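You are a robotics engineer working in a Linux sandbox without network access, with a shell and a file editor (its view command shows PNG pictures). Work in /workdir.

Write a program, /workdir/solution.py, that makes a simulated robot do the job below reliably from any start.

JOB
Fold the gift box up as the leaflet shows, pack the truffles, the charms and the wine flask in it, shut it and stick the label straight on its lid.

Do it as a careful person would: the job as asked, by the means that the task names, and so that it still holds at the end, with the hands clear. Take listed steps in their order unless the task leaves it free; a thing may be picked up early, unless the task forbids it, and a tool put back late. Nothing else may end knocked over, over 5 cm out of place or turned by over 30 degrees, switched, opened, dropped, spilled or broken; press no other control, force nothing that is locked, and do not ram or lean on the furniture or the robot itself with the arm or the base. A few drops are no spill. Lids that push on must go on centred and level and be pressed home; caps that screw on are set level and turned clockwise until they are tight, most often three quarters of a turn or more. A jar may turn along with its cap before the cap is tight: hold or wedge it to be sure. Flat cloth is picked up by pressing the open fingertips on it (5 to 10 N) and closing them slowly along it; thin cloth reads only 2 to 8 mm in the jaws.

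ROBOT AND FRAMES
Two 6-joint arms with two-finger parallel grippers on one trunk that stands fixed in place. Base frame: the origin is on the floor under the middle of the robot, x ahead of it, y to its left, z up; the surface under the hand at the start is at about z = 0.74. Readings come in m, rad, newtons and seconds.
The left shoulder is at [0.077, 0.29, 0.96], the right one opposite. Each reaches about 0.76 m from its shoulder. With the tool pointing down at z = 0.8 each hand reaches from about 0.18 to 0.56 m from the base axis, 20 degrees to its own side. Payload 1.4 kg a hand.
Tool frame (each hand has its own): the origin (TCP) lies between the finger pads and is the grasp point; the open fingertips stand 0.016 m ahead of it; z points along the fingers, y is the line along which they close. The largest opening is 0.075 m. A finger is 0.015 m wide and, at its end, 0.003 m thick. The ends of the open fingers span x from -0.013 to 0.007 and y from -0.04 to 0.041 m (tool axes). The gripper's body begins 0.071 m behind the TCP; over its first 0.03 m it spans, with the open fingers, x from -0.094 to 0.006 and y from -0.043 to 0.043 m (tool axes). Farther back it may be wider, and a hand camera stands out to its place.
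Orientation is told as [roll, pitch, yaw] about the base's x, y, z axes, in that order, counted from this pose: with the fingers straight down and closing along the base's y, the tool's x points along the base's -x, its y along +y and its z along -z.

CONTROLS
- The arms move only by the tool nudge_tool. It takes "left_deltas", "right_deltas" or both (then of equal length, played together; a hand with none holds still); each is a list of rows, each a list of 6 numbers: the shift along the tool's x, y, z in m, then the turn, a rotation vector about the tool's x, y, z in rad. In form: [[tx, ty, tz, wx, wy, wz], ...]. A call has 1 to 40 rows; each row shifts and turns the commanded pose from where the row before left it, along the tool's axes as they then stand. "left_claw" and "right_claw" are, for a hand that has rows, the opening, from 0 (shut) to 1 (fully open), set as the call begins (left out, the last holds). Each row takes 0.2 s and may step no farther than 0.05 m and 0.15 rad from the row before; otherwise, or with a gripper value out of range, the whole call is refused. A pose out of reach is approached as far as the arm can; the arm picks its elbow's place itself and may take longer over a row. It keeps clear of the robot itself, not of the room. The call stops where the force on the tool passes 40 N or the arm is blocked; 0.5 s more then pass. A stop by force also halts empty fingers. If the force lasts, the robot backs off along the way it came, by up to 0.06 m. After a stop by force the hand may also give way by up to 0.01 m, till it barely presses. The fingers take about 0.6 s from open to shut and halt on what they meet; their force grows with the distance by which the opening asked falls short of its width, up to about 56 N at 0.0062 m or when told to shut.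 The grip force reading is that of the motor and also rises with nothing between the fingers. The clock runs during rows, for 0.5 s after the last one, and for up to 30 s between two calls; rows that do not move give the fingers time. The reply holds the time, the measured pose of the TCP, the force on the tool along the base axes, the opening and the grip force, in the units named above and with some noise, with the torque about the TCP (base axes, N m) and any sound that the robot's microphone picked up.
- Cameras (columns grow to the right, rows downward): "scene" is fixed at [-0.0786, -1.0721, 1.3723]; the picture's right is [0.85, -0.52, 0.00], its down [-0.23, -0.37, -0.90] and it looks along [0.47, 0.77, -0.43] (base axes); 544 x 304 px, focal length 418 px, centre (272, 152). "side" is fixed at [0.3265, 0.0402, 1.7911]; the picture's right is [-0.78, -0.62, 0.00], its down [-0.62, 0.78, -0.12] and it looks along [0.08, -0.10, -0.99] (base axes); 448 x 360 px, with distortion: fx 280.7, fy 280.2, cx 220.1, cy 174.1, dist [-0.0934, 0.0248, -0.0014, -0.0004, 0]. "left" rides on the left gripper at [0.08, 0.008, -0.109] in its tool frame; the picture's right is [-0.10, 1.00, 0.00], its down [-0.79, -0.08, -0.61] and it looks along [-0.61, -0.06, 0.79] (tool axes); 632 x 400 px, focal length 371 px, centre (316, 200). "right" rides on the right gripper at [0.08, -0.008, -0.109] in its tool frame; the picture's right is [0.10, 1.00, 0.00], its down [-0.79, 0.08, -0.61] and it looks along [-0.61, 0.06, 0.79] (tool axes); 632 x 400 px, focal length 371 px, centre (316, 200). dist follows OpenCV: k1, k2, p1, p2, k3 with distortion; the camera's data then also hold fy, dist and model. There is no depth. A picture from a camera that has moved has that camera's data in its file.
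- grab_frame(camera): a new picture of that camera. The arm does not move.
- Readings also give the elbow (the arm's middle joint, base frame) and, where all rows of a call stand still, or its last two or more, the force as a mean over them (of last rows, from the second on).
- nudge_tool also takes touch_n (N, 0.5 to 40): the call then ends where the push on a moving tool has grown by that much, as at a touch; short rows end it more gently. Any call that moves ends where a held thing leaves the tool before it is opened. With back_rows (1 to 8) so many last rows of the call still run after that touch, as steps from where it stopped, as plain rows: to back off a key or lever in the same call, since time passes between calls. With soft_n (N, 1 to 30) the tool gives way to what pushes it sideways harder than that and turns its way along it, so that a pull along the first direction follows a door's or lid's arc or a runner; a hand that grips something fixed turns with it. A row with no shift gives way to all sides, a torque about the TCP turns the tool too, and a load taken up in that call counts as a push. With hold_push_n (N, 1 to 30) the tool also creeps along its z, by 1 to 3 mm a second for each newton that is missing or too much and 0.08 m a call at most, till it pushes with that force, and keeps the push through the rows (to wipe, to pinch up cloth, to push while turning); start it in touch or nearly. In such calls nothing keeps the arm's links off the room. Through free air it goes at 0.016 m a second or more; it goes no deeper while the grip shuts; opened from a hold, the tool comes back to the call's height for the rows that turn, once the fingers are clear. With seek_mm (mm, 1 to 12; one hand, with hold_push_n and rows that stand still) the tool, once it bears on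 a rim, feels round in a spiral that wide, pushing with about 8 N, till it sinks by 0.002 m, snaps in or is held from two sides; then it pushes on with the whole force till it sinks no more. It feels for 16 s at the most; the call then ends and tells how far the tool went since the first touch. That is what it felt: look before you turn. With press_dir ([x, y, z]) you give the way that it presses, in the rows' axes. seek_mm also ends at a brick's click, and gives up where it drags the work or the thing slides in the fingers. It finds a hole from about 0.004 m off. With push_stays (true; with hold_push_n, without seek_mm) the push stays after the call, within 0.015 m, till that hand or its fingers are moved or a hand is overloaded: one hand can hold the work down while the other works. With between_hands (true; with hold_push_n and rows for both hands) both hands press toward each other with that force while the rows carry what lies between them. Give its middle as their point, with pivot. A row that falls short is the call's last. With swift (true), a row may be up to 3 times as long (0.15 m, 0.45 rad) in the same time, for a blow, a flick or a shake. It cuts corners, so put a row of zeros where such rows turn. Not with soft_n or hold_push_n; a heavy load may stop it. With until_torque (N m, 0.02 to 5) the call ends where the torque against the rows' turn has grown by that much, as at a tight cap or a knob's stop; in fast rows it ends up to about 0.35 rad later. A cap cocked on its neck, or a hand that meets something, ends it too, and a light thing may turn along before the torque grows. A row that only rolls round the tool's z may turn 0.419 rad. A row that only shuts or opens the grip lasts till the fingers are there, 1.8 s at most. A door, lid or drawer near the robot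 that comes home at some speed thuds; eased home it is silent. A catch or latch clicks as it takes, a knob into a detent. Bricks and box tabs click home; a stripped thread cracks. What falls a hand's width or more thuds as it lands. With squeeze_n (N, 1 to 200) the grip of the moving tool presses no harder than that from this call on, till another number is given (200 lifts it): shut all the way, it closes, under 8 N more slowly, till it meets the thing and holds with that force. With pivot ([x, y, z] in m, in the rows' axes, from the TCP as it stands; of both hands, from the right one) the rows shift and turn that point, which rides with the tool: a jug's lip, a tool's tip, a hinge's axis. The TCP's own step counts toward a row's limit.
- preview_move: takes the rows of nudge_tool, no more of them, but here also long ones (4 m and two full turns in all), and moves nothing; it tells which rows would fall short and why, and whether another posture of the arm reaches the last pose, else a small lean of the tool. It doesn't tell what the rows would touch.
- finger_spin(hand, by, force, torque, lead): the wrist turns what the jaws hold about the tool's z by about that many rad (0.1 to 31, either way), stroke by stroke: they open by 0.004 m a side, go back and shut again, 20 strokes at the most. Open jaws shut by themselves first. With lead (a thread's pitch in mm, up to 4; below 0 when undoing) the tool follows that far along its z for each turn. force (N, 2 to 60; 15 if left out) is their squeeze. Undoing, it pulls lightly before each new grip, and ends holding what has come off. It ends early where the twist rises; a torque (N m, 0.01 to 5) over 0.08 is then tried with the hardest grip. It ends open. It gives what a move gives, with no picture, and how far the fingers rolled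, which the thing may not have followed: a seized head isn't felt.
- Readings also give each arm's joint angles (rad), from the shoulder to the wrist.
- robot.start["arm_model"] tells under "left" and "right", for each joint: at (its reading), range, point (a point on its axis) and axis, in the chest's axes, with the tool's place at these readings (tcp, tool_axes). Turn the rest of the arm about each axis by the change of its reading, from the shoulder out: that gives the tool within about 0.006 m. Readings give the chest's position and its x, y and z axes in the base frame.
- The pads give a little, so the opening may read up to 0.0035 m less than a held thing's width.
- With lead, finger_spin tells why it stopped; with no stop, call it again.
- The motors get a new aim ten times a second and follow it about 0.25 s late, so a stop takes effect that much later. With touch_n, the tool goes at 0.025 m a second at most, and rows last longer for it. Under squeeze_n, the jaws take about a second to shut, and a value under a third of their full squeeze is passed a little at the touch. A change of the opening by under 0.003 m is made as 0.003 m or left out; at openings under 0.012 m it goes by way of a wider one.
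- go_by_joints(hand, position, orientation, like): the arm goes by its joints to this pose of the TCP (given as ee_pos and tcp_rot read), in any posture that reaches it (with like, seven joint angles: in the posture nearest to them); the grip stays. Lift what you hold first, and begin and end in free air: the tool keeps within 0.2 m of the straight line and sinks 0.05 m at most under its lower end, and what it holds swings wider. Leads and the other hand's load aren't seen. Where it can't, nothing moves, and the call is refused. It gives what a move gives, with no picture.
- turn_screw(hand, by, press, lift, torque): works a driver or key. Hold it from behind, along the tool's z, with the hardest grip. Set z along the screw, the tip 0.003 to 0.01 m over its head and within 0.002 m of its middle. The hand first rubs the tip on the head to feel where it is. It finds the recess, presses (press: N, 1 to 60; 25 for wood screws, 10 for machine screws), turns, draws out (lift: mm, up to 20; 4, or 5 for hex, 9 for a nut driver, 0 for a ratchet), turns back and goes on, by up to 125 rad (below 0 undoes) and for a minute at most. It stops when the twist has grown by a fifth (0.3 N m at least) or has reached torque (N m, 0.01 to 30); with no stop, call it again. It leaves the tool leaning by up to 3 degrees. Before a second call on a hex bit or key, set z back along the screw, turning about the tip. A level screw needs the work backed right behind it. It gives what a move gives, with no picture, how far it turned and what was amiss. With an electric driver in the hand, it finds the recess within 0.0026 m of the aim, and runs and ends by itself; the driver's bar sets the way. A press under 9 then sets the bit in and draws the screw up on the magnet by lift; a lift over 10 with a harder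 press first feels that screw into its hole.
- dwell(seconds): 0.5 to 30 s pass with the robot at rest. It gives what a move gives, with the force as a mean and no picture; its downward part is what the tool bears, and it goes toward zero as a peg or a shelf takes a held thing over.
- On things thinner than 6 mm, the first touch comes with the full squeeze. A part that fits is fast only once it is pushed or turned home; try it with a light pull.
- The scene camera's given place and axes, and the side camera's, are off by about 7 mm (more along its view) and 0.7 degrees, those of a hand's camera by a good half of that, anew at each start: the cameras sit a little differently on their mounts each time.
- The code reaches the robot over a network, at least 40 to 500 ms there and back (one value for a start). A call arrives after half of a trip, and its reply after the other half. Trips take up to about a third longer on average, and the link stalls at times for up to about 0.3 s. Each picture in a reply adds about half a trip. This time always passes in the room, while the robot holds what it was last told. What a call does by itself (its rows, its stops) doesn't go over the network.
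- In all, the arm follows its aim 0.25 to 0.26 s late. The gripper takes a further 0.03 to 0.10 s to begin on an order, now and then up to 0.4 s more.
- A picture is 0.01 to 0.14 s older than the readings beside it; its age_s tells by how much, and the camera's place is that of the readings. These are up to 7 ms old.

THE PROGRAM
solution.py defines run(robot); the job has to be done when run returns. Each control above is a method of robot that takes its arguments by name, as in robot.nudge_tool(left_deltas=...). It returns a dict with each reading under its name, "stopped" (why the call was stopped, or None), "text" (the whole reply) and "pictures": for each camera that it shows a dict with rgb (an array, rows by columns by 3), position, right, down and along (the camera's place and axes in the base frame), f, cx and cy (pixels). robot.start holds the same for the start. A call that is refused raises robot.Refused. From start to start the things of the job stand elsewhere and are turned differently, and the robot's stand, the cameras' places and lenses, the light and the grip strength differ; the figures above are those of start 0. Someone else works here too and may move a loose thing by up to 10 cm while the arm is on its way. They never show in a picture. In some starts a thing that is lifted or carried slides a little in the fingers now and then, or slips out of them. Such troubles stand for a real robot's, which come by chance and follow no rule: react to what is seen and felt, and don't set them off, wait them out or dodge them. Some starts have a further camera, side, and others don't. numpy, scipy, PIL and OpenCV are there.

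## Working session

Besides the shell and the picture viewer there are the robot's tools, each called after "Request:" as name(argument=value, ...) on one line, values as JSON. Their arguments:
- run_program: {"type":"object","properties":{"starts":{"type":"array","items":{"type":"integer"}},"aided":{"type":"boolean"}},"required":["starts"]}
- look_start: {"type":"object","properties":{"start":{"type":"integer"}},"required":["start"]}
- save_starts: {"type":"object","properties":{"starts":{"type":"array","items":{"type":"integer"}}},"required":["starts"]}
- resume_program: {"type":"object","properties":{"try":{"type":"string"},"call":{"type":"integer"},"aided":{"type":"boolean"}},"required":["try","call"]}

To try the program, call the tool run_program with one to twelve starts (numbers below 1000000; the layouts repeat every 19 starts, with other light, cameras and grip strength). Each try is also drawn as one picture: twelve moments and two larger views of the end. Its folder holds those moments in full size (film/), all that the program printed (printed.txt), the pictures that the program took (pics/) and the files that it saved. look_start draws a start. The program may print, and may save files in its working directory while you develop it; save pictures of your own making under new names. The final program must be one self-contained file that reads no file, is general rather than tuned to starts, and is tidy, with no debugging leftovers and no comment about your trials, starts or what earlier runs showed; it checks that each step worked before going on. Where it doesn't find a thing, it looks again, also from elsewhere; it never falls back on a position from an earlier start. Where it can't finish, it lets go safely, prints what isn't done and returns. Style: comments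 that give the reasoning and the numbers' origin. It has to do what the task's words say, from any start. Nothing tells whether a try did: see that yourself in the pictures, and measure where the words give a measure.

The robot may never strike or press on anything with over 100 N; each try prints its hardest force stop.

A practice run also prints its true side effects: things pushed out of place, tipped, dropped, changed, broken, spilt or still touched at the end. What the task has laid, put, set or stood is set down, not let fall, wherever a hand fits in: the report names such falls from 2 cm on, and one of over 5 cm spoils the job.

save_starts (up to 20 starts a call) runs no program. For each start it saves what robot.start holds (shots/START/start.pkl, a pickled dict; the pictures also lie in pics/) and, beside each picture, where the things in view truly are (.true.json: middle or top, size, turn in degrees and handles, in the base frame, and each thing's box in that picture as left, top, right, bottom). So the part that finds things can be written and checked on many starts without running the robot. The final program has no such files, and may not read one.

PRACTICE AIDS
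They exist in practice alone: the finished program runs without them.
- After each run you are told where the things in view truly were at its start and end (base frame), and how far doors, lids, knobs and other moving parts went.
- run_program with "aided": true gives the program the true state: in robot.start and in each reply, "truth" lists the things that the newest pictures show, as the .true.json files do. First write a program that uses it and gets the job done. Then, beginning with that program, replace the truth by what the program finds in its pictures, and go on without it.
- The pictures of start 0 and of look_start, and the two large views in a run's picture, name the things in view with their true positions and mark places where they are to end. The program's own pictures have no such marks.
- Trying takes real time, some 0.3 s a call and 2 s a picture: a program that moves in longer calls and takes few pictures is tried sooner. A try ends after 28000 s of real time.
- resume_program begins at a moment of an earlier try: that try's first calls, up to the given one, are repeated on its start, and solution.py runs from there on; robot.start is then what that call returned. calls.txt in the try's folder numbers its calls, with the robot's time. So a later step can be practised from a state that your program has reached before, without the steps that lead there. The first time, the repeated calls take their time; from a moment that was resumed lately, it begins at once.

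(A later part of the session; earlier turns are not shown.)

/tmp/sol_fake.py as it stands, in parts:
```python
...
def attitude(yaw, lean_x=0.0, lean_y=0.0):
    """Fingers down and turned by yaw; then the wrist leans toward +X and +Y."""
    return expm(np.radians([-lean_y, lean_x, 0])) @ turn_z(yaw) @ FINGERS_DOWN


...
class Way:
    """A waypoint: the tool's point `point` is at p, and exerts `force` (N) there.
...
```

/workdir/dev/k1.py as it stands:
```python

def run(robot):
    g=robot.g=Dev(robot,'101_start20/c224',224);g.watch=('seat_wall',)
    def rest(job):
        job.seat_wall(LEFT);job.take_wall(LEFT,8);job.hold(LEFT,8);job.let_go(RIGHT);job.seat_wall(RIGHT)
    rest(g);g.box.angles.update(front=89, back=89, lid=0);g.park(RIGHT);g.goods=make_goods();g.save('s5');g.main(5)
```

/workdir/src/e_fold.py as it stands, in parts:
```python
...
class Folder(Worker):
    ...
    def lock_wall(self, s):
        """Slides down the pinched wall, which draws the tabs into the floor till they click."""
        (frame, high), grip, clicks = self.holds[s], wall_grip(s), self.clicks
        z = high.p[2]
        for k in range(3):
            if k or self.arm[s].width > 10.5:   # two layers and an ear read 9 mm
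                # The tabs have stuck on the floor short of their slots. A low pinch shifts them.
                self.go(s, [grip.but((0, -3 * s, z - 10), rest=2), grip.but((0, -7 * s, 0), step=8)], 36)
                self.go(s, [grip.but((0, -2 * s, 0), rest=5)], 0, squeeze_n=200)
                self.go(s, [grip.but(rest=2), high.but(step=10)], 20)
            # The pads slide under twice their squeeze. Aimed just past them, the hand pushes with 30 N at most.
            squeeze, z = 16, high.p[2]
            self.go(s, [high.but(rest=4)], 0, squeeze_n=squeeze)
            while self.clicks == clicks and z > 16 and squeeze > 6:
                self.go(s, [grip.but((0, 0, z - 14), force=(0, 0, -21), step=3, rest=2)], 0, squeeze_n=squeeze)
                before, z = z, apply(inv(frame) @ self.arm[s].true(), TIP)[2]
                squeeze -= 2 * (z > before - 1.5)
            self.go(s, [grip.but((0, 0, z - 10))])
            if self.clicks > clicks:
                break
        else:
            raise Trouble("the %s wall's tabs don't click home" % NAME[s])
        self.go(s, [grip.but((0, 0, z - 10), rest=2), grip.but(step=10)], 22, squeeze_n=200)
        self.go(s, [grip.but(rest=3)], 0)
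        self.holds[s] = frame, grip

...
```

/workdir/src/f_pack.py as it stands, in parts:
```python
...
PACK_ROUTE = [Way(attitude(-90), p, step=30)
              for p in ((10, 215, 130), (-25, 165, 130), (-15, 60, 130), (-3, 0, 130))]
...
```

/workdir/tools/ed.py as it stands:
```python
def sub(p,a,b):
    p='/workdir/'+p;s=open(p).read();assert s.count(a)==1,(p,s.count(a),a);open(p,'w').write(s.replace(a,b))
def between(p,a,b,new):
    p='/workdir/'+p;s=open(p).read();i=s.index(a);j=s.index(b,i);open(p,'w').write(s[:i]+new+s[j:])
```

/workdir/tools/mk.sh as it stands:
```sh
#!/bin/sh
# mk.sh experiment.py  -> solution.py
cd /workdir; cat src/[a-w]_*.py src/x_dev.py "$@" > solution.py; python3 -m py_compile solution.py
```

```bash
cd /workdir && cat src/f_pack.py src/g_run.py
```

```text
# ---------------------------------------------------------------- packing, shutting, labelling

LID_TOP = 71.5
LABEL_PLACE = pose(None, (-3, -18, LID_TOP))     # on the leaflet it lies right of the lid's middle
LABEL_ON_FEEDER = pose(None, (-43, 0, 75))      # it overhangs toward the robot
# The way from the tray into the box leads round the lid's wing, and high over the wall.
PACK_ROUTE = [Way(attitude(-90), p, step=30)
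              for p in ((10, 215, 130), (-25, 165, 130), (-15, 60, 130), (-3, 0, 130))]


def on_tuck(lid, tuck):
    """The motions of the tuck flap and of the lid, from their flat places."""
    poses = panel_poses({"back": 89, "lid": lid, "tuck": tuck})
    return poses["tuck"], poses["lid"]


def label_ways(R):
    """The outermost of the waypoints by which the label is peeled off or laid on."""
    return [Way(R, p) for p in ((-66, 0, 40), (-52, 0, 0), (-22, 0, 0), (20, 0, 90))]


class Job(Folder):
    """Packs, shuts and labels the folded box."""

    def __init__(self, robot):
        super().__init__(robot)
        self.goods = make_goods()
        self.label = Thing.block((80, 70), white, (0, 0.2))
        self.stack = 3.0                # height of the floor, or of the goods on it

    # ------------------------------------------------------------ the goods

    def item_grip(self, item):
        """The frame in which to take one of the goods, either way round, and the grip in it."""
        first = 180 * (abs(yaw_of(item.frame)) > 90)
        for turn, lean in itertools.product((0, 180), (0, 6, 12, 18, 25, -6, -12)):
            # Leaning across the item, the jaws turn it square to them as they shut.
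            grip = Way(attitude(-90, -lean * cosd(turn)), (0, 0, 7.5), step=10)
            frame = item.frame @ pose(turn_z(first + turn))
            if self.arm[LEFT].reaches([grip, grip.but((0, 0, 100))], frame):
                return frame, grip
        raise Trouble("it is out of reach")

    def shows(self, view, item, span=24, turn=6):
        """Whether one of the goods is in the view close to its frame, which is then set."""
        mark = item.mark or item
        mark.frame = item.frame
        stands_out = mark.search([view], span, turn, 2, 2)
        on_edge = mark.fit([view], (8, 6), reaches=(6, 4, 3))
        item.frame = mark.frame
        self.sc = stands_out, on_edge, mark.edges(view, 4)[4].sum()
        # Each has some 70 points round its outline.
        return stands_out * on_edge > 0.33 and mark.edges(view, 4)[4].sum() > 30

    def spot_item(self, item, span, turn):
        """Whether the left camera shows one of the goods within `span` of its frame."""
        view, start, beyond = self.glance(LEFT), item.frame, self.tray.frame[1, 3] + 160
        view.hide(self.box.hulls() + [corners((0, 200), (-900, 900), (TABLE_Z, 850)),
                                      corners((0, 900), (beyond, 900), [TABLE_Z])], 5)
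        for _ in range(4 if span > 100 else 1):
            item.frame = start
            item.search([view], span, turn, 6, 10, 0.7)
            if self.shows(view, item):
                return True
            view.hide(item.hulls(), 0)      # that was something else of the same colour
        return False

    def find_item(self, item):
        """Finds one of the goods, on the tray or off it, and ends with the open hand over it."""
        tray, yaw = self.tray.frame[:3, 3], (yaw_of(self.tray.frame) + 90) % 180 - 90
        between = (tray + self.box.frame[:3, 3]) / 2
        for centre, turn in ((tray, yaw - 90), (tray - (0, 40, 0), yaw - 80), (between, -90), (tray, -10),
                             (tray + (110, 0, 0), -10)):
            self.aim(LEFT, attitude(turn), centre, 350, 0)
            item.frame = planar(*centre[:2], 0)
            if not self.spot_item(item, 222, 180):
                continue
            # The second look comes as late as it can, in case someone has moved the thing.
            for height in (95, 50):
                X, Y, _ = apply(inv(self.tray.frame), item.frame[:3, 3])
                item.frame[2, 3] = TABLE_Z - 4.5 * (abs(X) > 135 or abs(Y) > 75)
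                frame, grip = self.item_grip(item)
                self.settle(LEFT, grip.but((0, 0.35 * height, height), step=40), frame, OPENING)
                if not self.spot_item(item, 18, 10):
                    break
            else:
                return self.item_grip(item)
        raise Trouble("it isn't found")

    def check_grip(self):
        if not 38 < self.arm[LEFT].width < 56:      # the goods are 46 to 50 mm wide
            raise Trouble("it isn't in the jaws")

    def check_load(self, item, turned):
        """Looks whether the item lies level in the jaws; gives how far to the left it has slid."""
        self.check_grip()
        hand = self.arm[LEFT].true() @ inv(Way(attitude(-90), (0, 0, 7.5)).pose())
        item.frame = hand @ pose(turn_z(turned))
        if not self.shows(self.glance(LEFT), item, 20, 2):
            raise Trouble("it has slipped in the jaws")
        return apply(inv(hand), item.frame[:3, 3])[1]

    def check_place(self, screens=()):
        """Looks whether the box still stands where it stood, with the scene camera."""
        view, seen = self.view(None), copy.copy(self.box)
        view.hide(screens, 2)
        on_edge = seen.fit([view], (8, 3), reaches=(8, 6, 4, 3, 3))
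        self.sc = on_edge, np.linalg.norm((seen.frame - self.box.frame)[:3, 3])
        if on_edge < 0.6 or np.linalg.norm((seen.frame - self.box.frame)[:3, 3]) > 12:
            raise Trouble("the box has been moved")

    def lies_in_box(self, item, turned, Y):
        self.settle(LEFT, Way(attitude(-90), (-5, 20, 115), step=20), self.box.frame, OPENING)
        item.frame = self.box.frame @ pose(turn_z(turned), (0, Y, self.stack - 5))
        view = self.glance(LEFT)
        return self.shows(view, item) or self.shows(view, item, 36, 30)

    def pack_item(self, name, Y):
        """Lays one of the goods on those that are in the box, lengthwise, with its middle at Y."""
        item = self.goods[name]
        self.look(LEFT, {"lid": 3})
        frame, grip = self.find_item(item)
        turned, lifted = yaw_of(inv(frame) @ item.frame), grip.but((0, 0, 95), step=25)
        X, side, _ = apply(inv(self.box.frame), frame[:3, 3])
        route = [Way(attitude(-90), (X, 215, 120), step=30)] * (X > 10 and side < 215) + PACK_ROUTE
        self.go(LEFT, [grip.but((0, 0, 28), step=20), grip.but(rest=1)], frame=frame)
        self.go(LEFT, [grip.but(rest=5)], 0, frame, squeeze_n=30)
        try:
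            self.check_grip()
            self.go(LEFT, [grip.but((0, 0, 12), step=6), lifted], frame=frame)
            self.check_grip()
            self.go(LEFT, route[:-3] + [route[-3].but(rest=SETTLE)])
            slid = self.check_load(item, turned)
            self.check_place(item.hulls())
        except Trouble:
            if self.arm[LEFT].width > 20:       # still in the jaws: back to where it came from
                self.go(LEFT, route[-4::-1])
                self.go(LEFT, [lifted, grip.but((0, 0, 30), step=20), grip.but((0, 0, 3), step=5)], frame=frame)
                self.go(LEFT, [grip.but((0, 0, 3), rest=3), lifted], OPENING, frame)
            self.go(LEFT, [self.arm[LEFT].way.but(rest=1)], OPENING, BASE, squeeze_n=200)
            self.go(LEFT, route[-4:-3])
            raise
        laid = Way(attitude(-90), (0, Y - slid, self.stack + 2), step=4)
        self.go(LEFT, [route[-2], laid.but((-4, 0, 98 - self.stack), step=25, rest=3)])
        if self.arm[LEFT].width > 20:
            self.go(LEFT, [laid.but((0, 0, 10), step=20), laid.but(force=(0, 0, -3), rest=1)])
            self.go(LEFT, [laid.but(rest=3), laid.but((0, 0, 98 - self.stack), step=20)], 58, squeeze_n=200)
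        inside = self.lies_in_box(item, turned, Y)
        self.go(LEFT, route[-2:-4:-1], squeeze_n=200)
        if not inside:
            raise Trouble("it isn't in the box")
        self.stack += item.heights[1] - 4

    def pack(self):
        def work(job):
            job.let_go(LEFT)
            job.go(LEFT, PACK_ROUTE + [PACK_ROUTE[-1].but((0, 0, -125))])

        # Turned to the left, the upright lid is out of the way of the left wrist. Its wing
        # stands 145 mm out, and over the tray the gripper's body reaches 95 mm toward it.
        self.carry(LEFT, (358, min(0, self.tray.frame[1, 3] - 300), 27), work, 5)
        self.let_go(LEFT)
        self.go(LEFT, [Way(wall_grip(LEFT).R, (-62, 90, 105)), Way(attitude(-90), (-62, 130, 105))])
        # The first lies to the left, as the fingers widen to the right; the others leave room
        # for a finger beside the left wall.
        for name, Y in zip(self.goods, (10, 0, -4)):
            self.attempt("packing the " + name, self.pack_item, name, Y, tries=4)

    # ------------------------------------------------------------ the lid

    def fold_wing(self, s):
        wing = "wing", s

        def at(angle, yaw, lean_x, lean_y, push=0.0, gap=4):
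            # The push first swings the lid forward a little.
            p, normal = on_panel(wing, {"back": 89, "lid": 2.7 * push * cosd(angle), wing: angle},
                                 188, 130 * s, gap)
            return Way(attitude(yaw * s, lean_x, lean_y * s), p, force=push * normal, step=9)

        behind = at(0, 10, 0, 45, gap=16)
        self.go(s, [behind.but((-20, 75 * s, 20), step=40), behind.but((0, 45 * s, 12), step=20), behind], 0)
        self.go(s, [at(0, 10, 0, 45, 1), at(30, 25, -7, 43, 3), at(60, 42, -15, 40, 3), at(90, 55, -24, 36, 3),
                    at(120, 60, -32, 34, 3), at(148, 60, -38, 34, 3)])
        self.wait(3)
        clear = at(85, 55, -24, 36, gap=14)
        self.go(s, [at(120, 60, -32, 34), clear, clear.but((-20, 60 * s, 20), step=20)])
        self.check(s, wing, 86, 70, {"lid": 4})

    def fold_tuck(self):
        """Takes the tuck flap from the side and twists it, with the lid drawn back against that."""

        def pinch(lid, tuck, push=0.0):
            T, lid_pose = on_tuck(lid, tuck)
            z, x = np.array([-sind(68), -cosd(68), 0]), np.array([-cosd(68), sind(68), 0])
            return Way(T[:3, :3] @ np.c_[x, np.cross(z, x), z], apply(T, (265, 40, 1.5)),
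                       force=-push * lid_pose[:3, 2], step=14)

        lid, tuck = self.box.angles.get("lid", 0), self.box.angles.get("tuck", 0)
        grip = pinch(lid - 2, tuck + 12)
        self.go(LEFT, [grip.but((-50, 90, -20), 50, step=40), grip.but(back=50), grip], 50)
        self.go(LEFT, [grip.but(rest=3)], 0)
        self.go(LEFT, [pinch(-42 * t, 12 + 82 * t, 4.5) for t in (0.33, 0.67, 1)])
        self.wait(1)
        self.go(LEFT, [pinch(-12, 48)])
        self.go(LEFT, [pinch(-12, 48).but(rest=2), pinch(-16, 48).but(back=52),
                       pinch(-16, 48).but((-50, 100, -30), 52, step=40)], 40)
        self.box.angles["lid"] = -12
        self.check(LEFT, "tuck", 48, 30, {"lid": 6})

    def close_lid(self):
        """One finger keeps the tuck flap in past the front wall, while the other brings the lid down."""

        def near(lid, tuck, width, push=0.0, gap=0.0, tilt=0):
            T = on_tuck(lid, tuck)[0]
            return Way(expm([0, np.radians(tilt), 0]) @ attitude(-90, 0, 22), apply(T, (281.5, 25, -0.5 - gap)),
                       (5.5, -width / 2, 16), push * T[:3, 2], 10)

        def far(lid, tilt, push=0.0, gap=0.0):
            T = on_tuck(lid, 0)[1]
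            return Way(expm([0, np.radians(tilt), 0]) @ attitude(-90, 0, 22), apply(T, (191, 25, -0.5 - gap)),
                       (5.5, 31, 16), (0, 0, -push), 7)

        lid, tuck = self.box.angles["lid"], self.box.angles["tuck"]
        above = near(lid, tuck, 55, gap=30)
        self.go(LEFT, [above.but((-30, 140, 20), step=40), above.but((0, 0, 18), step=40), above,
                       near(lid, tuck, 55, gap=8)], 55)
        self.go(LEFT, [near(max(lid, l), max(tuck, t), 55, push) for l, t, push in
                       ((-9, 55, 1), (-3, 70, 2), (2, 85, 3), (3, 100, 3.5), (3, 112, 3.5))])
        self.go(LEFT, [near(max(lid, l), 116, 47, tilt=min(0, 31 - l)).but(force=(-0.5, 0, -4.5), rest=2 * (l == 5))
                       for l in (5, 15, 30, 45, 55, 62, 68)], 47)
        self.go(LEFT, [far(70, -15, 4), far(72, 0, 5).but(rest=1), far(78, 3, 5), far(84, 3, 6), far(89, 3, 7),
                       far(91, 3, 10)], 62)
        self.wait(2)
        self.go(LEFT, [far(90, 3, gap=6), far(90, 3, gap=15), far(90, 3, gap=70).but(step=20)])
        self.box.angles.update({"tuck": 90, ("wing", LEFT): 90, ("wing", RIGHT): 90})
        self.check(LEFT, "lid", 90, 85)

    def shut(self):
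        def work(job):
            job.look(RIGHT, {"lid": 3})
            job.attempt("folding a wing", job.fold_wing, RIGHT)
            job.take_front(RIGHT, front_grip(RIGHT, 42, 46, 48), 14)
            job.let_go(LEFT)
            job.go(LEFT, [Way(wall_grip(LEFT).R, (-62, 110, 110))])
            job.look(LEFT, {"lid": 3})
            job.attempt("folding a wing", job.fold_wing, LEFT)
            job.attempt("folding the tuck flap", job.fold_tuck)
            job.let_go(RIGHT)
            job.park(RIGHT)
            job.look(LEFT, {"lid": 4, "tuck": 6})
            job.attempt("shutting the lid", job.close_lid)

        def work_and_label(job):        # the shut box can't be gripped to move it again
            work(job)
            job.go(RIGHT, [way.within(LABEL_PLACE) for way in label_ways(R)])

        self.label.frame = self.feeder.frame @ LABEL_ON_FEEDER
        R = self.label_attitude(0.02)
        self.look(LEFT, {"lid": 3})
        self.go(LEFT, [Way(attitude(-90), (-62, 130, 105)), Way(wall_grip(LEFT).R, (-62, 90, 105))])
        self.take_wall(LEFT, 8)
        self.carry(LEFT, (345, 0, 8), work_and_label, 14)
        work(self)

    # ------------------------------------------------------------ the label

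    def find_label(self):
        for k in range(4):
            self.aim(RIGHT, attitude(0), apply(self.feeder.frame, (-20, 0, 75)), 230 + 40 * k)
            view = self.view(RIGHT, screened=False)
            self.feeder.search([view, self.view(None, screened=False)], 110, 24)
            self.feeder.fit([view], (15, 8))
            self.label.frame = self.feeder.frame @ LABEL_ON_FEEDER
            self.label.search([view], 12, 6, 3)
            if self.label.fit([view], (6, 4), reaches=(10, 6, 4, 3, 3)) > 0.6:
                return self.adopt(RIGHT, view)
        raise Trouble("the label isn't found")

    def label_attitude(self, box_weight):
        """The flattest attitude in which the right hand can take the label, and lay it."""
        best, frames = np.inf, (self.label.frame, self.box.frame @ LABEL_PLACE)
        for pitch, heading, roll in itertools.product((52, 58, 64, 70), (0, 12, -12, 24, -24), (1, -1)):
            z, x = turn_z(heading)[:, 0], -roll * turn_z(heading)[:, 1]
            R = expm([0, np.radians(pitch), 0]) @ np.c_[x, np.cross(z, x), z]
            short = [self.arm[RIGHT].shortfall(label_ways(R), frame, 4, 36) for frame in frames]
            cost = short[0] + box_weight * short[1] + (pitch + abs(heading)) / 20
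            if cost < best:
                best, choice = cost, R
                self.lab = np.round(short).tolist(), pitch, heading, roll
        return choice

    def peel_label(self, R):
        """Lifts the overhanging end with the lower finger, shuts on it, and peels the label off."""

        def lower(X, z, width):
            return Way(R, (X, 0, z), (0, -np.sign(R[2, 1]) * width / 2, 16), step=4)

        self.go(RIGHT, [Way(R, (-55, 0, 45), rest=SETTLE)], 36, self.label.frame)
        view = self.view(RIGHT, screened=False)
        if self.label.fit([view], (3, 2), reaches=(14, 10, 6, 4, 3, 3)) < 0.6:
            raise Trouble("the label has been moved")
        self.adopt(RIGHT, view)
        frame = self.label.frame
        self.go(RIGHT, [Way(R, (-46, 0, 6), step=15), lower(-52, -10, 36).but(step=8), lower(-38, -10, 36),
                        lower(-34, -3, 36), lower(-30, 1, 36), lower(-24, 5, 18).but(rest=1)], frame=frame)
        # Shut on at once, the label would stand on edge between the pads.
        self.go(RIGHT, [lower(-24, 5, 18).but(rest=3), lower(-23, 5, 0).but(rest=1)], 18, frame)
        self.go(RIGHT, [lower(-23, 5, 0).but(rest=4)], 0, frame)
        self.go(RIGHT, [Way(R, (z / 2 - 25, 0, z), step=4) for z in (18, 32, 48, 65, 90)], frame=frame)
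        self.view(RIGHT, screened=False)

    def lay_label(self, R):
        """Sets the far edge down first, and rolls the label on along the path of peeling."""
        frame = self.box.frame @ LABEL_PLACE
        lower = (0, -np.sign(R[2, 1]) * 7, 16)
        self.go(RIGHT, [Way(R, (4, -100, 85), step=30), Way(R, (0, 0, 62), step=20, rest=SETTLE)], frame=frame)
        self.view(RIGHT)
        self.go(RIGHT, [Way(R, (0.53 * z - 26, 0, z), step=4, rest=1) for z in (50, 44, 34, 20, 6)], frame=frame)
        self.go(RIGHT, [Way(R, (-26, 0, 4), lower, step=3, rest=2), Way(R, (-56, 0, 6), lower, step=5),
                        Way(R, (-66, 0, 40), lower, step=12)], 14, frame)

    def press_label(self):
        """Dabs the label down all over; rubbing would drag the light box along."""
        R = attitude(45, -15)
        self.go(RIGHT, [Way(R, (30, 0, 25), lowest(R))], 0, self.label.frame)
        for X, Y in itertools.product((28, 0, -32), (0, -24, 24)):
            above = Way(R, (X, Y, 8), lowest(R), step=14)
            self.go(RIGHT, [above, above.but((0, 0, -8), force=(0, 0, -7), step=4, rest=2), above.but(step=5)],
                    frame=self.label.frame)
        self.go(RIGHT, [Way(R, (-30, -30, 80), lowest(R))], frame=self.label.frame)

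    def stick_label(self):
        self.park(LEFT)
        self.look(RIGHT)
        self.find_label()
        R = self.label_attitude(1)
        self.peel_label(R)
        self.lay_label(R)
        self.label.frame = self.box.frame @ LABEL_PLACE
        self.press_label()
        self.aim(RIGHT, attitude(45), self.label.frame[:3, 3], 220)
        self.view(RIGHT)

    def prepare(self):
        self.calibrate()
        self.survey()

    def steps(self):
        return [("finding the things", self.prepare),
                ("raising the front and back walls", self.raise_walls),
                ("folding the ears in", self.fold_left_ears),
                ("folding the left side wall", self.fold_left_side),
                ("folding the right side wall", self.fold_right_side),
                ("packing the goods", self.pack),
                ("shutting the box", self.shut),
                ("sticking the label on", self.stick_label)]

    def stand_back(self):
        """Lets go of the box where it stands, and takes both hands away."""
        for s in NAME:
            try:
                self.arm[s].rebase(self.arm[s].told)
                if s in self.holds:
                    self.go(s, [self.arm[s].way.but(rest=3)], max(28, self.arm[s].width), BASE)
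                    del self.holds[s]
                if self.arm[s].way.p[2] < TABLE_Z + 160:
                    self.withdraw(s)
                self.park(s)
            except (Trouble, self.robot.Refused):
                print("The %s hand could not be taken away." % NAME[s])


def run(robot):
    job = Job(robot)
    steps = job.steps()
    for k, (_, step) in enumerate(steps):
        try:
            step()
        except (Trouble, robot.Refused) as trouble:
            print("Stopped (%s). Not done: %s." % (trouble, ", ".join(what for what, _ in steps[k:])))
            break
    job.stand_back()
```

```bash
cd /workdir && cat src/x_dev.py tools/fake.py tools/fakeall.sh dev/j1.py
```

```text
import pickle,sys,io,time
np.set_printoptions(precision=1,floatmode='fixed',suppress=True,linewidth=170)
LOG=open('dbg.txt','w')
def dbg(*a): print(*a,file=LOG,flush=True)
SHORT={'front wall':('F','front'),'back wall':('B','back'),'lid':('L','lid'),'tuck flap':('T','tuck')}
for s_ in NAME:
    for n_,k_,p_ in(('front ear','fe','front ear'),('back ear','be','back ear'),('outer wall','o','outer'),('wall top','t','top'),('inner wall','i','inner'),('lid wing','w','wing')): SHORT[NAME[s_]+' '+n_]=(NAME[s_][0]+k_,(p_,s_))
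CODE={v[1]:v[0] for v in SHORT.values()}
def xyy(T): return np.array([T[0,3],T[1,3],yaw_of(T)])
def tframe(t,z=TABLE_Z): return planar(t['centre'][0]*1e3,t['centre'][1]*1e3,(t['yaw']+270)%360-180,z)
class _P(pickle.Pickler):
    def persistent_id(s,o):
        if (isinstance(o,type) or type(o).__name__=='function') and globals().get(getattr(o,'__name__',None)) is o: return o.__name__
def dump(o,f): _P(open(f,'wb')).dump(o)
def undump(f,G=None):
    class U(pickle.Unpickler):
        def persistent_load(s,n): return (G or globals())[n]
    return U(open(f,'rb')).load()
def jpg(p): return dict(p,rgb=cv2.imencode('.png',np.asarray(p['rgb']))[1])
class Hooks:
    base=0;nview=0;keep=True
    def init_dev(s): s.truth={};s.note(s.robot.start)
    def note(s,r):
        for t in r.get('truth') or []: s.truth[t['name']]=dict(t,seen=r.get('time_s'))
        s.now=r.get('time_s') or getattr(s,'now',0)
    def tang(s): return {SHORT[n[9:]][1]:t['now'] for n,t in s.truth.items() if n[9:] in SHORT}
    def ttext(s):
        old={SHORT[n[9:]][1] for n,t in s.truth.items() if n[9:] in SHORT and (t['seen'] or 0)<s.now-.01};o=['%s%s%.0f'%(CODE[k],'=~'[k in old],v) for k,v in s.tang().items() if abs(v)>1.9];t=s.truth.get('gift box')
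        if 'back' in old and t:
            for h in NAME:
                e=s.truth.get('gift box %s back ear'%NAME[h])
                if e and ('back ear',h) not in old:
                    p=apply(inv(tframe(t)),1e3*np.array(e['centre']));B=np.arange(30,100,.5);o.append('b=%.0f'%B[np.abs(56.5+36.2*cosd(B)-25.4*sind(e['now'])*sind(B)-p[0]).argmin()]);break
        return ' '.join(sorted(o))+(' box(%.0f %.0f y%.0f t%.0f)'%(*xyy(tframe(t)),t['tilt']) if t else '')
    def call(s,tool,**k):
        r=super().call(tool,**k);s.reply=r;s.note(r)
        ex=[l for l in r['text'].split('\n') if l and not l.startswith(('left_','right_','chest','time_s','left joints','right joints','stops so far'))]
        if ex and tool!='grab_frame': dbg('   !!',' '.join(ex)[:200])
        return r
    def view(s,side,picture=None,doubt=None,screened=True):
        name=NAME.get(side,'scene')
        if not picture: r=s.robot.grab_frame(camera=name);s.note(r);picture=r['pictures'][name]
        if s.keep: s.nview+=1;dump(dict(side=side,pic=jpg(picture),state=s.state(),tag=getattr(s,'stage','')),'view%03d.pkl'%s.nview)
        return super().view(side,picture,doubt,screened)
    def state(s): return {k:v for k,v in s.__dict__.items() if k not in('robot','reply','watch','split')}
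    def save(s,name):
        dump(s.state(),name+'.pkl');dbg('SAVED',name,'call',s.base+s.robot._n-1,'t=%.0f'%s.now)

def sh(a):
    return ' '.join('LR'[x<0] if x in(1,-1) and isinstance(x,int) else x if isinstance(x,str) else CODE.get(x,'') if isinstance(x,tuple) and isinstance(x[0],str) else '' for x in a if not isinstance(x,(dict,np.ndarray,Way,Thing,list)) and not callable(x))
def traced(name):
    def f(s,*a,**k):
        if 'both' in s.__dict__: return getattr(super(Dev,s),name)(*a,**k)
        old=getattr(s,'stage','');s.stage=name;c=s.base+s.robot._n-1
        if s.keep: dump(s.state(),'c%d.pkl'%c)
        try: r=getattr(super(Dev,s),name)(*a,**k)
        except Trouble as t: dbg('%.0f c%d'%(s.now,c),name,sh(a),'TROUBLE',t,'|',s.ttext());raise
        finally: s.stage=old
        if name not in s.quiet: dbg('%.0f c%d'%(s.now,c),name,sh(a),'|',s.ttext())
        return r
    return f
class Dev(Hooks,Job):
    quiet=()
    def __init__(s,robot,state=None,base=0):
        if state:
            s.__dict__.update(undump('/workdir/runs/'+state+'.pkl'));s.robot=robot;s.base=base;s.note(robot.start)
        else: Job.__init__(s,robot);s.init_dev()
    def err(s,thing,name,mod=360,turn=0):
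        t=s.truth.get(name)
        if not t: return ''
        e=xyy(thing.frame)-xyy(tframe(t));e[2]=(e[2]+turn+mod/2)%mod-mod/2;return '%s e(%.1f %.1f y%.1f)'%(name[-5:],*e)
    def aerr(s):
        T=s.tang();return ' '.join('%s%+.0f'%(CODE[k],s.box.angles.get(k,0)-v) for k,v in T.items() if abs(s.box.angles.get(k,0)-v)>2.5)
    def look(s,side,*a,**k):
        r=super().look(side,*a,**k);dbg('    look','LR'[side<0],'v%d q%.2f'%(s.nview-1,getattr(s,'q_',0)),s.err(s.box,'gift box')[5:],s.aerr(),'sh',s.arm[side].shift);return r
    watch=()
    split=()
    def play(s,paths,*a,**k):
        if s.stage in s.split and len(paths)==1 and len(next(iter(paths.values())))>1:
            (h,W),=paths.items()
            for w in W:
                r=s.play({h:[w]},*a,**k)
                if r: break
            return r
        r=super().play(paths,*a,**k)
        if s.stage in s.watch:
            o=[]
            for h in paths:
                A=s.arm[h];F=inv(s.frame(h));o.append('%s %s>%s F%s w%.0f'%('LR'[h<0],apply(F,A.way.p).round().astype(int),apply(F@A.true(),A.way.point).round().astype(int),A.felt.round().astype(int),A.width))
            dbg('      c%d'%(s.base+s.robot._n-1),*o,'|',s.ttext())
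        return r
    stage=''
    def settle(s,side,way,frame,opening=None):
        a=s.arm[side];s.go(side,[way.but(rest=SETTLE)],opening,frame);d=np.linalg.norm(a.read[:3,3]-a.told[:3,3])
        if d>2.5: dbg('    settle off %.1f'%d)
        if d>4: a.rebase(a.read)
    def match(s,views,*a):
        r=super().match(views,*a);s.q_=np.concatenate([s.box.edges(v,3)[4] for v in views]).mean() if hasattr(views[0],'T') else 1
        if not r: dbg('    nomatch v%d %.2f'%(s.nview-1,s.q_))
        return r
    def calibrate(s):
        super().calibrate();dbg('%.0f cal'%s.now,s.err(s.box,'gift box'),*[np.degrees(a.offsets) for a in s.arm.values()])
    def survey(s):
        super().survey();dbg('%.0f survey'%s.now,s.err(s.tray,'gift tray',180),s.err(s.feeder,'label feeder',90))
    def find_item(s,item):
        r=super().find_item(item);n=[k for k,v in s.goods.items() if v is item][0];dbg('    item v%d'%s.nview,s.err(item,n,180,90*(n=='wine flask')));return r
    def lg(s,*a): dbg('    ',*a,'v%d'%s.nview,np.round(getattr(s,'sc',0),2).tolist())
    def check_load(s,item,*a):
        n=[k for k,v in s.goods.items() if v is item][0]
        try: r=super().check_load(item,*a);s.lg('load %.1f'%r,'tilt',s.truth.get(n,{}).get('tilt'));return r
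        except Trouble: s.lg('load BAD',s.truth.get(n));raise
    def check_place(s,*a):
        try: super().check_place(*a)
        finally: s.lg('place')
    def lies_in_box(s,*a):
        r=super().lies_in_box(*a);s.lg('inbox',r);return r
    def find_label(s):
        super().find_label();dbg('    label v%d'%s.nview,s.err(s.label,'label',180),'sh',s.arm[-1].shift)
    def main(s,first=0,last=99):
        for k,(what,step) in list(enumerate(s.steps()))[first:last+1]:
            try: step()
            except (Trouble,s.robot.Refused) as t: print('STOP',what,t);dbg('STOP',what,t);return False
            s.save('s%d'%(k+1))
        if last>=99: s.stand_back()
        dbg('END',s.ttext(),*[(n,t['centre'],t['yaw'],t['tilt']) for n,t in s.truth.items() if n in('truffles','charms','wine flask','label')]);return True
for n_ in 'make_room lift_front flip fold_back_ear fold_front_ear raise_flap pinch_wall overfold_front set_front take_lid roll_wall lock_wall seat_wall carry pack_item fold_wing fold_tuck close_lid peel_label lay_label press_label'.split(): setattr(Dev,n_,traced(n_))
"""kinematic stand-in for the robot: python3 tools/fake.py layout... ; runs solution.py's run()"""
import sys,os,pickle,json,glob,gc
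sys.path.insert(0,'/workdir/tools');import chk
D_='/tmp/fake'+os.environ.get('FD','');os.makedirs(D_,exist_ok=True);os.chdir(D_);exec(open(os.environ.get('SOL','/workdir/solution.py')).read())
HP=[chk.handpts(10*i+5)[::5] for i in range(8)]
XL=open(os.environ.get('SOL','/workdir/solution.py')).read().split('import pickle,sys')[0].count('\n')
class Fake:
    class Refused(Exception): pass
    def __init__(s,k):
        s.start=d=pickle.load(open(f'/workdir/shots/{k}/start.pkl','rb'));s._n=1;s.t=0;s.k=k
        s.T={t['name']:t for f in glob.glob(f'/workdir/shots/{k}/pics/*.true.json') for t in json.load(open(f))['things']};s.T.update({n:t for n,t in json.load(open('/workdir/v/layouts.json'))[str(k)].items() if n not in s.T});d['truth']=list(s.T.values())
        s.arm={h:Arm(h,d) for h in NAME};s.cmd={h:a.read for h,a in s.arm.items()};s.q={h:a.q for h,a in s.arm.items()};s.w={h:75. for h in NAME}
        s.X={h:inv(a.read)@camera_pose(d['pictures'][a.name]) for h,a in s.arm.items()};s.box=Thing(PANELS,red_card,CARD,False);s.box.frame=tframe(s.T['gift box']);s.make();s.row=lambda:None;s.off={h:np.random.RandomState(k+50+h*20).randn(6)*.028 for h in NAME}
    def make(s):
        s.things=[];s.text='';s.g=None;s.bad={};s.places=[]
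        def add(t,f,c): t.frame=f;s.things.append((t,c))
        add(Thing.block((270,150),grey,(0,12)),tframe(s.T['truffles']),(150,150,150))
        L=tframe(s.T['label'],815);add(Thing.block((120,118),grey,(0,75)),L@inv(LABEL_ON_FEEDER),(130,130,130));add(Thing.block((80,70),white,(0,.2)),L,(240,240,240))
        for (n,t),c in zip(make_goods().items(),((50,30,25),(30,140,150),(200,160,40))): add(t,tframe(s.T[n])@pose(turn_z(-90*(n=='wine flask'))),c)
    def audit(s):
        s.na=getattr(s,'na',0)+1
        if s.na%2: return
        g=s.g;C={h:chk.ctl(h,s.cmd[h]) for h in NAME};o=[]
        d=chk.ctld(C[1],C[-1])
        if d<0: o.append(('arms',d))
        for h in NAME:
            if s.miss[h]>1: o.append(('reach'+'LR'[h<0],-s.miss[h]))
            H=apply(s.cmd[h],hand_points(round(s.w[h])));d=min(clearance(H,b) for b in BODY)+(7 if g.__dict__.get('stage')=='lift_front' else -2)
            if d<0: o.append(('shelf'+'LR'[h<0],d))
            E=s.arm[h].chain.forward(s.q[h]+s.off[h])[0];H=apply(E,HP[int(s.w[h]//10)]);H[:,2]+=max(0,740-H[:,2].min())
            d=[546,495,578,570,449,458,454,530,532,486,578,523,532,468,657,458,660,410,615][s.k]+25-H[:,1].max()
            if d<0: o.append(('wall',d))
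            for (t,_),n in zip(s.things[:2],('tray','feeder')):
                L=apply(inv(t.frame),H);d=99 if getattr(g,'stage','')=='x' else np.max(np.c_[np.abs(L[:,:2])-t.outline['body'].max(0)[:2],L[:,2]-t.heights[1]],axis=1).min()-2
                if d<0 and (n,getattr(g,'stage','')) not in(('tray','pack_item'),('feeder','peel_label')): o.append((n+'LR'[h<0],d))
        for n,d in o:
            k=(getattr(g,'stage',''),n)
            if d<s.bad.get(k,(0,))[0]:
                f=sys._getframe();ls=[]
                while f:
                    if f.f_code.co_filename=='<string>' and f.f_code.co_name not in('f','call','_send','play','both','go','attempt','main','run') and f.f_lineno<XL: ls.append('%s:%d'%(f.f_code.co_name[:8],f.f_lineno))
                    f=f.f_back
                s.bad[k]=(d,'/'.join(ls[:1+(ls[0][:4] in('look','touc','hold','carr','take','aim:','park','let_'))]))
    def reply(s):
        s._n+=1;r=dict(stopped=None,text=s.text,time_s=s.t,truth=s.start['truth'])
        for h,n in NAME.items():
            T=s.arm[h].chain.forward(s.q[h])[0];r.update({n+'_tcp_rot':Rotation.from_matrix(T[:3,:3]@FINGERS_DOWN.T).as_euler('xyz'),n+'_ee_pos':T[:3,3]/1e3,n+'_joint angles':np.insert(s.q[h],2,0),n+'_width':s.w[h]/1e3,n+'_force':[0,0,8]})
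        return r
    def nudge_tool(s,**k):
        H=[h for h in NAME if NAME[h]+'_deltas' in k];n=len(k[NAME[H[0]]+'_deltas']);assert 0<n<=40;json.dumps(k)
        for h in NAME:
            if NAME[h]+'_claw' in k: assert h in H;s.w[h]=75*k[NAME[h]+'_claw']
        s.text='heard: click' if k.get('squeeze_n')==18 else ''
        if k.get('squeeze_n')==30: s.w[1]=48
        s.miss={h:0 for h in NAME}
        for i in range(n):
            for h in H:
                r=np.array(k[NAME[h]+'_deltas'][i]);assert np.linalg.norm(r[:3])<=.05 and np.linalg.norm(r[3:])<=.15,r
                s.cmd[h]=s.cmd[h]@pose(expm(r[3:]),r[:3]*1e3);s.q[h],s.miss[h]=s.arm[h].chain.inverse(s.cmd[h],s.q[h])
            s.audit()
        s.t+=.2*n+.7;return s.reply()
    def dwell(s,seconds): s.t+=seconds;return s.reply()
    def preview_move(s,**k): return dict(text='ok')
    def grab_frame(s,camera):
        s._n+=1;p=dict(s.start['pictures'][camera]);T=camera_pose(p);hs=[]
        if camera!='scene':
            h=1 if camera=='left' else -1;E=s.arm[h].chain.forward(s.q[h]+s.off[h])[0];T=E@s.X[h];hs=[apply(E,u) for u in hand_hulls(s.w[h])[:-2]]
            p.update(right=T[:3,0],down=T[:3,1],along=T[:3,2],position=T[:3,3]/1e3)
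        v=View(p,T,(0,0,0),None);v.hide(hs,0);im=np.empty(v.rgb.shape,'u1');im[:]=(190,150,120);
        for t,c in s.things[:1]+s.things[3:]: im[t.cover(v)>0]=c
        if s.g.screens: s.box=copy.copy(s.g.box)
        im[s.box.cover(v)>0]=(225,90,85)
        for t,c in s.things[1:3]: im[t.cover(v)>0]=c
        im[v.hidden>0]=40;p['rgb']=im
        return dict(pictures={camera:p},text='',stopped=None)
if not os.environ.get('VIS'):
    class V0: pass
    def cal(g):
        r=g.robot;g.box.frame=r.box.frame
        for h,a in g.arm.items(): a.offsets=r.off[h].copy();a.rebase(a.told)
        g.park(1,-1)
    def surv(g): r=g.robot;g.tray.frame,g.feeder.frame=r.things[0][0].frame,r.things[1][0].frame;g.screens=g.feeder.hulls();x=np.vstack(g.box.hulls())[:,0];g.room=[min(x.min(),np.vstack(g.tray.hulls()+g.screens)[:,0].min()),max(x.max()+20,665)]
    tch=Worker.touch
    def touch(g,s,*a,**k): tch(g,s,*a,**k);g.arm[s].shift[:]=0
    Worker.touch=touch
    def view(g,side,*a,**k):
        v=V0();v.T=np.eye(4);v.hide=lambda *a:0;v.pivot=apply(g.arm[side or 1].true(),TIP);G[0]=g;return v
    G=[0];Worker.calibrate=cal;Worker.survey=surv;Hooks.view=view
    def srch(t,*a,**k):
        g=G[0];r=g.robot
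        for (u,_),w in zip(r.things,[g.tray,g.feeder,g.label,*g.goods.values()]):
            if w is t and not(t is g.label and g.stage=='x'): t.frame=u.frame.copy()
        return 1
    Thing.edges=lambda *a:[np.ones(60)]*5;Thing.search=srch;Thing.fit=lambda *a,**k:1;Thing.measure=lambda *a:0
    fp=Worker.find_place
    def fp2(g,*a): f=fp(g,*a);g.robot.places.append('%d,%d,%d'%tuple(xyy(f).round()));return f
    Worker.find_place=fp2
if __name__=='__main__':
    Hooks.keep=False
    for k in sys.argv[1:]: r=Fake(int(k));run(r);print(k,'t=%.0f'%r.t,*r.places,getattr(r.g,'lab',''),'\n    ',' '.join('%s%d@%s'%(a[1],*b) for a,b in r.bad.items() if b[0]<=-1),flush=True)
#!/bin/sh
cd /workdir; export OMP_NUM_THREADS=1 OPENBLAS_NUM_THREADS=1
(python3 tools/fake.py 0 1 2 3 4 5 6 7 8 > /tmp/f1.txt 2>&1 &  FD=2 python3 tools/fake.py 9 10 11 12 13 14 15 16 17 18 > /tmp/f2.txt 2>&1; wait); cat /tmp/f1.txt /tmp/f2.txt | cut -c1-260

def run(robot):
    g=robot.g=Dev(robot);g.watch=();g.main()
```

```bash
cd /workdir && PYTHONPATH=tools python3 - <<'E'
from ed import *
sub('src/e_fold.py','squeeze -= 2 * (z > before - 1.5)','squeeze -= 2 if z > before - 1.5 else 0')
sub('tools/fake.py',"s.text='heard: click' if k.get('squeeze_n')==18 else ''","s.text='heard: click' if k.get('squeeze_n')==16 and len(k.get('left_deltas',k.get('right_deltas')))>5 else ''")
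E
tools/mk.sh dev/j1.py && time python3 tools/fake.py 1; cat src/b_arm.py
```

```text
# ---------------------------------------------------------------- moving the arms

# Joint stiffness in N mm/rad: the motors' gains (from the lag of the readings
# under load), less a quarter for the links' own flex.
STIFFNESS = 0.75e3 * np.array([300, 330, 400, 17, 14, 10.0])

# The robot keeps its hands off the shelf that the arms stand on, and off their feet.
SHELF = corners((-160, 160), (-420, 420), (812, 847))
BODY = [SHELF] + [corners((40, 112), (250 * s, 330 * s), (847, 1000)) for s in NAME]


def hand_hulls(width):
    """Convex pieces that cover a gripper, in its tool frame; the fingers come first."""
    # Sections of a finger: z, x of its sloping side, thickness.
    sections = ((16, -6, 3), (0, -19, 6), (-21, -37, 17), (-41, -63, 25), (-55, -92, 26))
    fingers = [np.array([(x, g * (width / 2 + y), z) for z, slope, thick in sections[k:k + 2]
                         for x, y in ((slope, 0), (slope, 0.7 * thick), (6, 0), (6, thick))], float)
               for g in (-1, 1) for k in range(len(sections) - 1)]
    return fingers + [corners((-95, 5), (-55, 55), (-57, -101)),        # racks and body
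                      corners((-76, -12), (-32, 32), (-100, -230)),     # wrist motors
                      corners((-20, 98), (-26, 26), (-90, -130))]       # camera on its arm


@functools.cache
def hand_points(width):
    """The corners of those pieces, and the points half way between them."""
    return np.vstack([(a + b) / 2 for hull in hand_hulls(width)
                      for a, b in itertools.combinations_with_replacement(hull, 2)])


class Trouble(Exception):
    """A step did not go as it should."""


class Way:
    """A waypoint: the tool's point `point` is at p, and exerts `force` (N) there.

    `step` is the travel per row of 0.2 s on the way to it, `rest` the rows spent there.
    """

    def __init__(self, R, p, point=TIP, force=(0, 0, 0), step=40.0, rest=0):
        self.R, self.p = R, np.array(p, float)
        self.point, self.force = np.array(point, float), np.array(force, float)
        self.step, self.rest = step, rest

    def pose(self):
        return pose(self.R, self.p - self.R @ self.point)

    def within(self, frame):
        R = frame[:3, :3]
        return Way(R @ self.R, apply(frame, self.p), self.point, R @ self.force,
                   self.step, self.rest)

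    def but(self, by=(0, 0, 0), back=0.0, **changes):
        """The same waypoint, shifted, or drawn back along the fingers."""
        way = Way(self.R, self.p + by - back * self.R[:, 2], self.point, self.force, self.step)
        for name, value in changes.items():
            setattr(way, name, np.array(value, float) if name == "force" else value)
        return way

    def rows_from(self, last):
        travel = np.linalg.norm(self.p - apply(last.pose(), self.point))
        turn = np.linalg.norm(logm(last.R.T @ self.R))
        load = np.linalg.norm(self.force - last.force)
        return max(1, int(np.ceil(max(travel / self.step, turn / 0.125, load / 8) - 1e-6)))

    def blend(self, last, t):
        start = apply(last.pose(), self.point)
        return Way(last.R @ expm(t * logm(last.R.T @ self.R)), start + t * (self.p - start),
                   self.point, last.force + t * (self.force - last.force))


class Arm:
    """One arm: what it was told, what it reads and where it truly is."""

    def __init__(self, side, reply):
        self.side, self.name = side, NAME[side]
        chest = pose(np.array(reply["chest axes"]).T, 1e3 * np.array(reply["chest position"]))
        self.chain = Chain(reply["arm_model"][self.name], chest)
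        self.offsets = np.zeros(6)      # true joint angles less the readings
        self.shift = np.zeros(3)        # what is left over near the present work
        self.mount = None               # the hand camera's pose in the tool frame
        self.update(reply)
        self.rebase(self.read)

    def update(self, reply):
        R = Rotation.from_euler("xyz", reply[self.name + "_tcp_rot"]).as_matrix()
        self.read = pose(R @ FINGERS_DOWN, 1e3 * np.array(reply[self.name + "_ee_pos"]))
        self.q = np.array(reply[self.name + "_joint angles"])[Chain.JOINTS]
        self.width = 1e3 * reply[self.name + "_width"]
        self.felt = np.array(reply[self.name + "_force"])

    def rebase(self, told):
        """Plans on from where the tool is; the robot counts its next rows from `told`."""
        self.told, self.q_told = told, self.q + self.offsets
        T = self.true()
        self.way = Way(T[:3, :3], apply(T, TIP))

    def true(self):
        T = self.chain.forward(self.q + self.offsets)[0]
        return pose(None, self.shift) @ T @ inv(self.chain.forward(self.q)[0]) @ self.read

    def correct(self, by):
        """The tool has been found to lie `by` from where it was thought to be."""
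        self.shift = self.shift + by
        self.way = self.way.but(by)

    def astray(self):
        return np.linalg.norm(apply(self.true(), self.way.point) - self.way.p) > 8

    def aimed(self, way, q):
        """The readings to ask for: the soft joints must be aimed past a point to push on it."""
        wrench = np.r_[way.force, np.cross(way.R @ way.point, way.force)]
        return q + self.chain.forward(q)[1].T @ wrench / STIFFNESS - self.offsets

    def command(self, way):
        self.q_told, _ = self.chain.inverse(pose(None, -self.shift) @ way.pose(), self.q_told)
        return self.chain.forward(self.aimed(way, self.q_told))[0]

    def shortfall(self, ways, frame, margin=4.0, width=OPENING):
        """By about how many mm the waypoints are out of reach, or too near the robot's body.

        `margin` is the degrees that each joint is to have to spare.
        """
        q, (low, high), worst = self.chain.at, self.chain.range.T, 0.0
        for way in ways:
            way = way.within(frame)
            q, miss = self.chain.inverse(way.pose(), q)
            both = np.array([q, self.aimed(way, q)])
            spare = np.degrees(np.minimum(both - low, high - both).min())
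            hand = apply(self.chain.forward(both[1])[0], hand_points(width))
            near = min(clearance(hand, block) for block in BODY)
            worst = max(worst, miss - 0.5 + 3 * max(margin - spare, 0), 8 - near)
        return worst

    def reaches(self, ways, frame, margin=4.0):
        return self.shortfall(ways, frame, margin) <= 0


class Rig:
    """Plays lists of waypoints on one arm or both."""

    def __init__(self, robot):
        self.robot = robot
        self.arm = {s: Arm(s, robot.start) for s in NAME}
        self.clicks = 0

    def call(self, tool, **arguments):
        reply = getattr(self.robot, tool)(**arguments)
        for arm in self.arm.values():
            arm.update(reply)
        for line in reply["text"].splitlines():
            self.clicks += line.count("click") if line.startswith("heard") else 0
        return reply

    def play(self, paths, opening=None, **options):
        """Moves through paths = {side: [Way, ...]}, given in the base frame.

        Two paths run in step, waypoint by waypoint. `opening` = {side: mm} is set first.
        Gives why the move ended early, or None.
        """
        poses = {s: [] for s in paths}
        for k in range(max(map(len, paths.values()))):
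            ways = {s: path[min(k, len(path) - 1)] for s, path in paths.items()}
            n = max(way.rows_from(self.arm[s].way) for s, way in ways.items())
            rest = max(path[k].rest for path in paths.values() if k < len(path))
            for s, way in ways.items():
                arm = self.arm[s]
                poses[s] += [arm.command(way.blend(arm.way, (i + 1) / n)) for i in range(n)]
                poses[s] += [poses[s][-1]] * rest
                arm.way = way
        for s, width in (opening or {}).items():
            options[NAME[s] + "_claw"] = float(np.clip(width / OPENING, 0, 1))
        return self._send(poses, options)

    def _send(self, poses, options):
        """Sends the poses in calls of at most 40 rows."""
        restarts = 0
        while any(poses.values()):
            poses = self._split({s: [self.arm[s].told] + p for s, p in poses.items()})
            deltas = {NAME[s] + "_deltas": self._rows([self.arm[s].told] + p[:40])
                      for s, p in poses.items()}
            reply = self.call("nudge_tool", **deltas, **options)
            why, sent = reply["stopped"], 40
            # Only the last row matters: the arm gets past one on the way as well as it can.
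            last = str(len(next(iter(deltas.values()))))
            short = [name for name, rows in re.findall(r"(left|right) hand out of reach[^:]*: row ([\d, ]+)",
                                                       reply["text"]) if last in re.findall(r"\d+", rows)]
            for s, p in poses.items():
                self.arm[s].told = self.arm[s].read if why or NAME[s] in short else p[:40][-1]
            if "held thing left" in str(why) and restarts < 4:
                # Card that gives in the jaws is reported so too; the steps check their grips.
                row = re.search(r"stopped in row (\d+)", reply["text"])
                sent, restarts = int(row.group(1)) - 1 if row else 0, restarts + 1
            elif why or any(self.arm[s].astray() for s, p in poses.items() if NAME[s] in short and len(p) <= 40):
                for s in poses:
                    self.arm[s].rebase(self.arm[s].told)
                return why or "a pose is out of reach"
            poses = {s: p[sent:] for s, p in poses.items()}
        return None

    @staticmethod
    def _split(poses):
        """The poses after the first, with more put in where a step is too long for a row."""
        out = {s: [] for s in poses}
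        for k in range(1, len(next(iter(poses.values())))):
            steps = {s: inv(p[k - 1]) @ p[k] for s, p in poses.items()}
            n = max(1 + int(max(np.linalg.norm(d[:3, 3]) / 49,
                                np.linalg.norm(logm(d[:3, :3])) / 0.148))
                    for d in steps.values())
            for s, d in steps.items():
                out[s] += [poses[s][k - 1] @ pose(expm(logm(d[:3, :3]) * t), d[:3, 3] * t)
                           for t in np.arange(1, n + 1) / n]
        return out

    @staticmethod
    def _rows(poses):
        steps = [inv(a) @ b for a, b in zip(poses, poses[1:])]
        return [[*map(float, d[:3, 3] / 1e3), *map(float, logm(d[:3, :3]))] for d in steps]Traceback (most recent call last):
  File "/workdir/tools/fake.py", line 100, in <module>
    for k in sys.argv[1:]: r=Fake(int(k));run(r);print(k,'t=%.0f'%r.t,*r.places,getattr(r.g,'lab',''),'\n    ',' '.join('%s%d@%s'%(a[1],*b) for a,b in r.bad.items() if b[0]<=-1),flush=True)
                                          ~~~^^^
  File "<string>", line 2076, in run
  File "<string>", line 2068, in main
  File "<string>", line 1731, in pack
  File "<string>", line 1121, in attempt
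  File "<string>", line 2003, in f
  File "<string>", line 1689, in pack_item
TypeError: can't multiply sequence by non-int of type 'numpy.bool'

real	0m29.077s
user	0m29.180s
sys	0m0.076s
```

```bash
cd /workdir && PYTHONPATH=tools python3 - <<'E'
from ed import *
sub('src/f_pack.py','route = [Way(attitude(-90), (X, 215, 120), step=30)] * (X > 10 and side < 215) + PACK_ROUTE','route = ([Way(attitude(-90), (X, 215, 120), step=30)] if X > 10 and side < 215 else []) + PACK_ROUTE')
E
tools/mk.sh dev/j1.py && time python3 tools/fake.py 1; tail -12 /tmp/fake/dbg.txt | cut -c1-150; tools/mk.sh dev/k1.py
```

```text
1 t=735 329,-52,1 332,-94,-2 330,1,0 330,50,0 360,-15,27 350,-16,16 ([0.0, 0.0], 52, 12, -1) 
     reachR-8@fold_win:1745 reachR-2@withdraw:837
624 c234 fold_tuck  |  box(324 -36 y-31 t0)
    look L v-1 q1.00  e(25.6 20.0 y46.6) lfe+90 li+90 ro+90 rbe+90 lt+90 B+89 rt+90 lo+90 rfe+90 sh [0.0 0.0 0.0]
    look L v-1 q1.00  e(25.6 20.0 y46.6) lfe+90 li+90 ro+90 rbe+90 lt+90 B+89 rt+90 lo+90 rfe+90 sh [0.0 0.0 0.0]
654 c245 close_lid  |  box(324 -36 y-31 t0)
SAVED s7 call 252 t=654
    look R v-1 q1.00  e(25.6 20.0 y46.6) lfe+90 li+90 ro+90 rbe+90 lt+90 B+89 rt+90 lo+90 rfe+90 sh [0.0 0.0 0.0]
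    label v0 label e(0.0 0.0 y0.0) sh [0.0 0.0 0.0]
684 c255 peel_label  |  box(324 -36 y-31 t0)
698 c260 lay_label  |  box(324 -36 y-31 t0)
726 c263 press_label  |  box(324 -36 y-31 t0)
SAVED s8 call 275 t=729
END  box(324 -36 y-31 t0) ('truffles', [0.369, 0.286, 0.753], -81.0, 0) ('charms', [0.285, 0.274, 0.753], -81.0, 0) ('wine flask', [0.453, 0.299, 0.75
real	0m52.971s
user	0m53.013s
sys	0m0.080s
```

Request:
run_program(starts=[])

```text
refused: 1 to 12 whole numbers below 1000000
```

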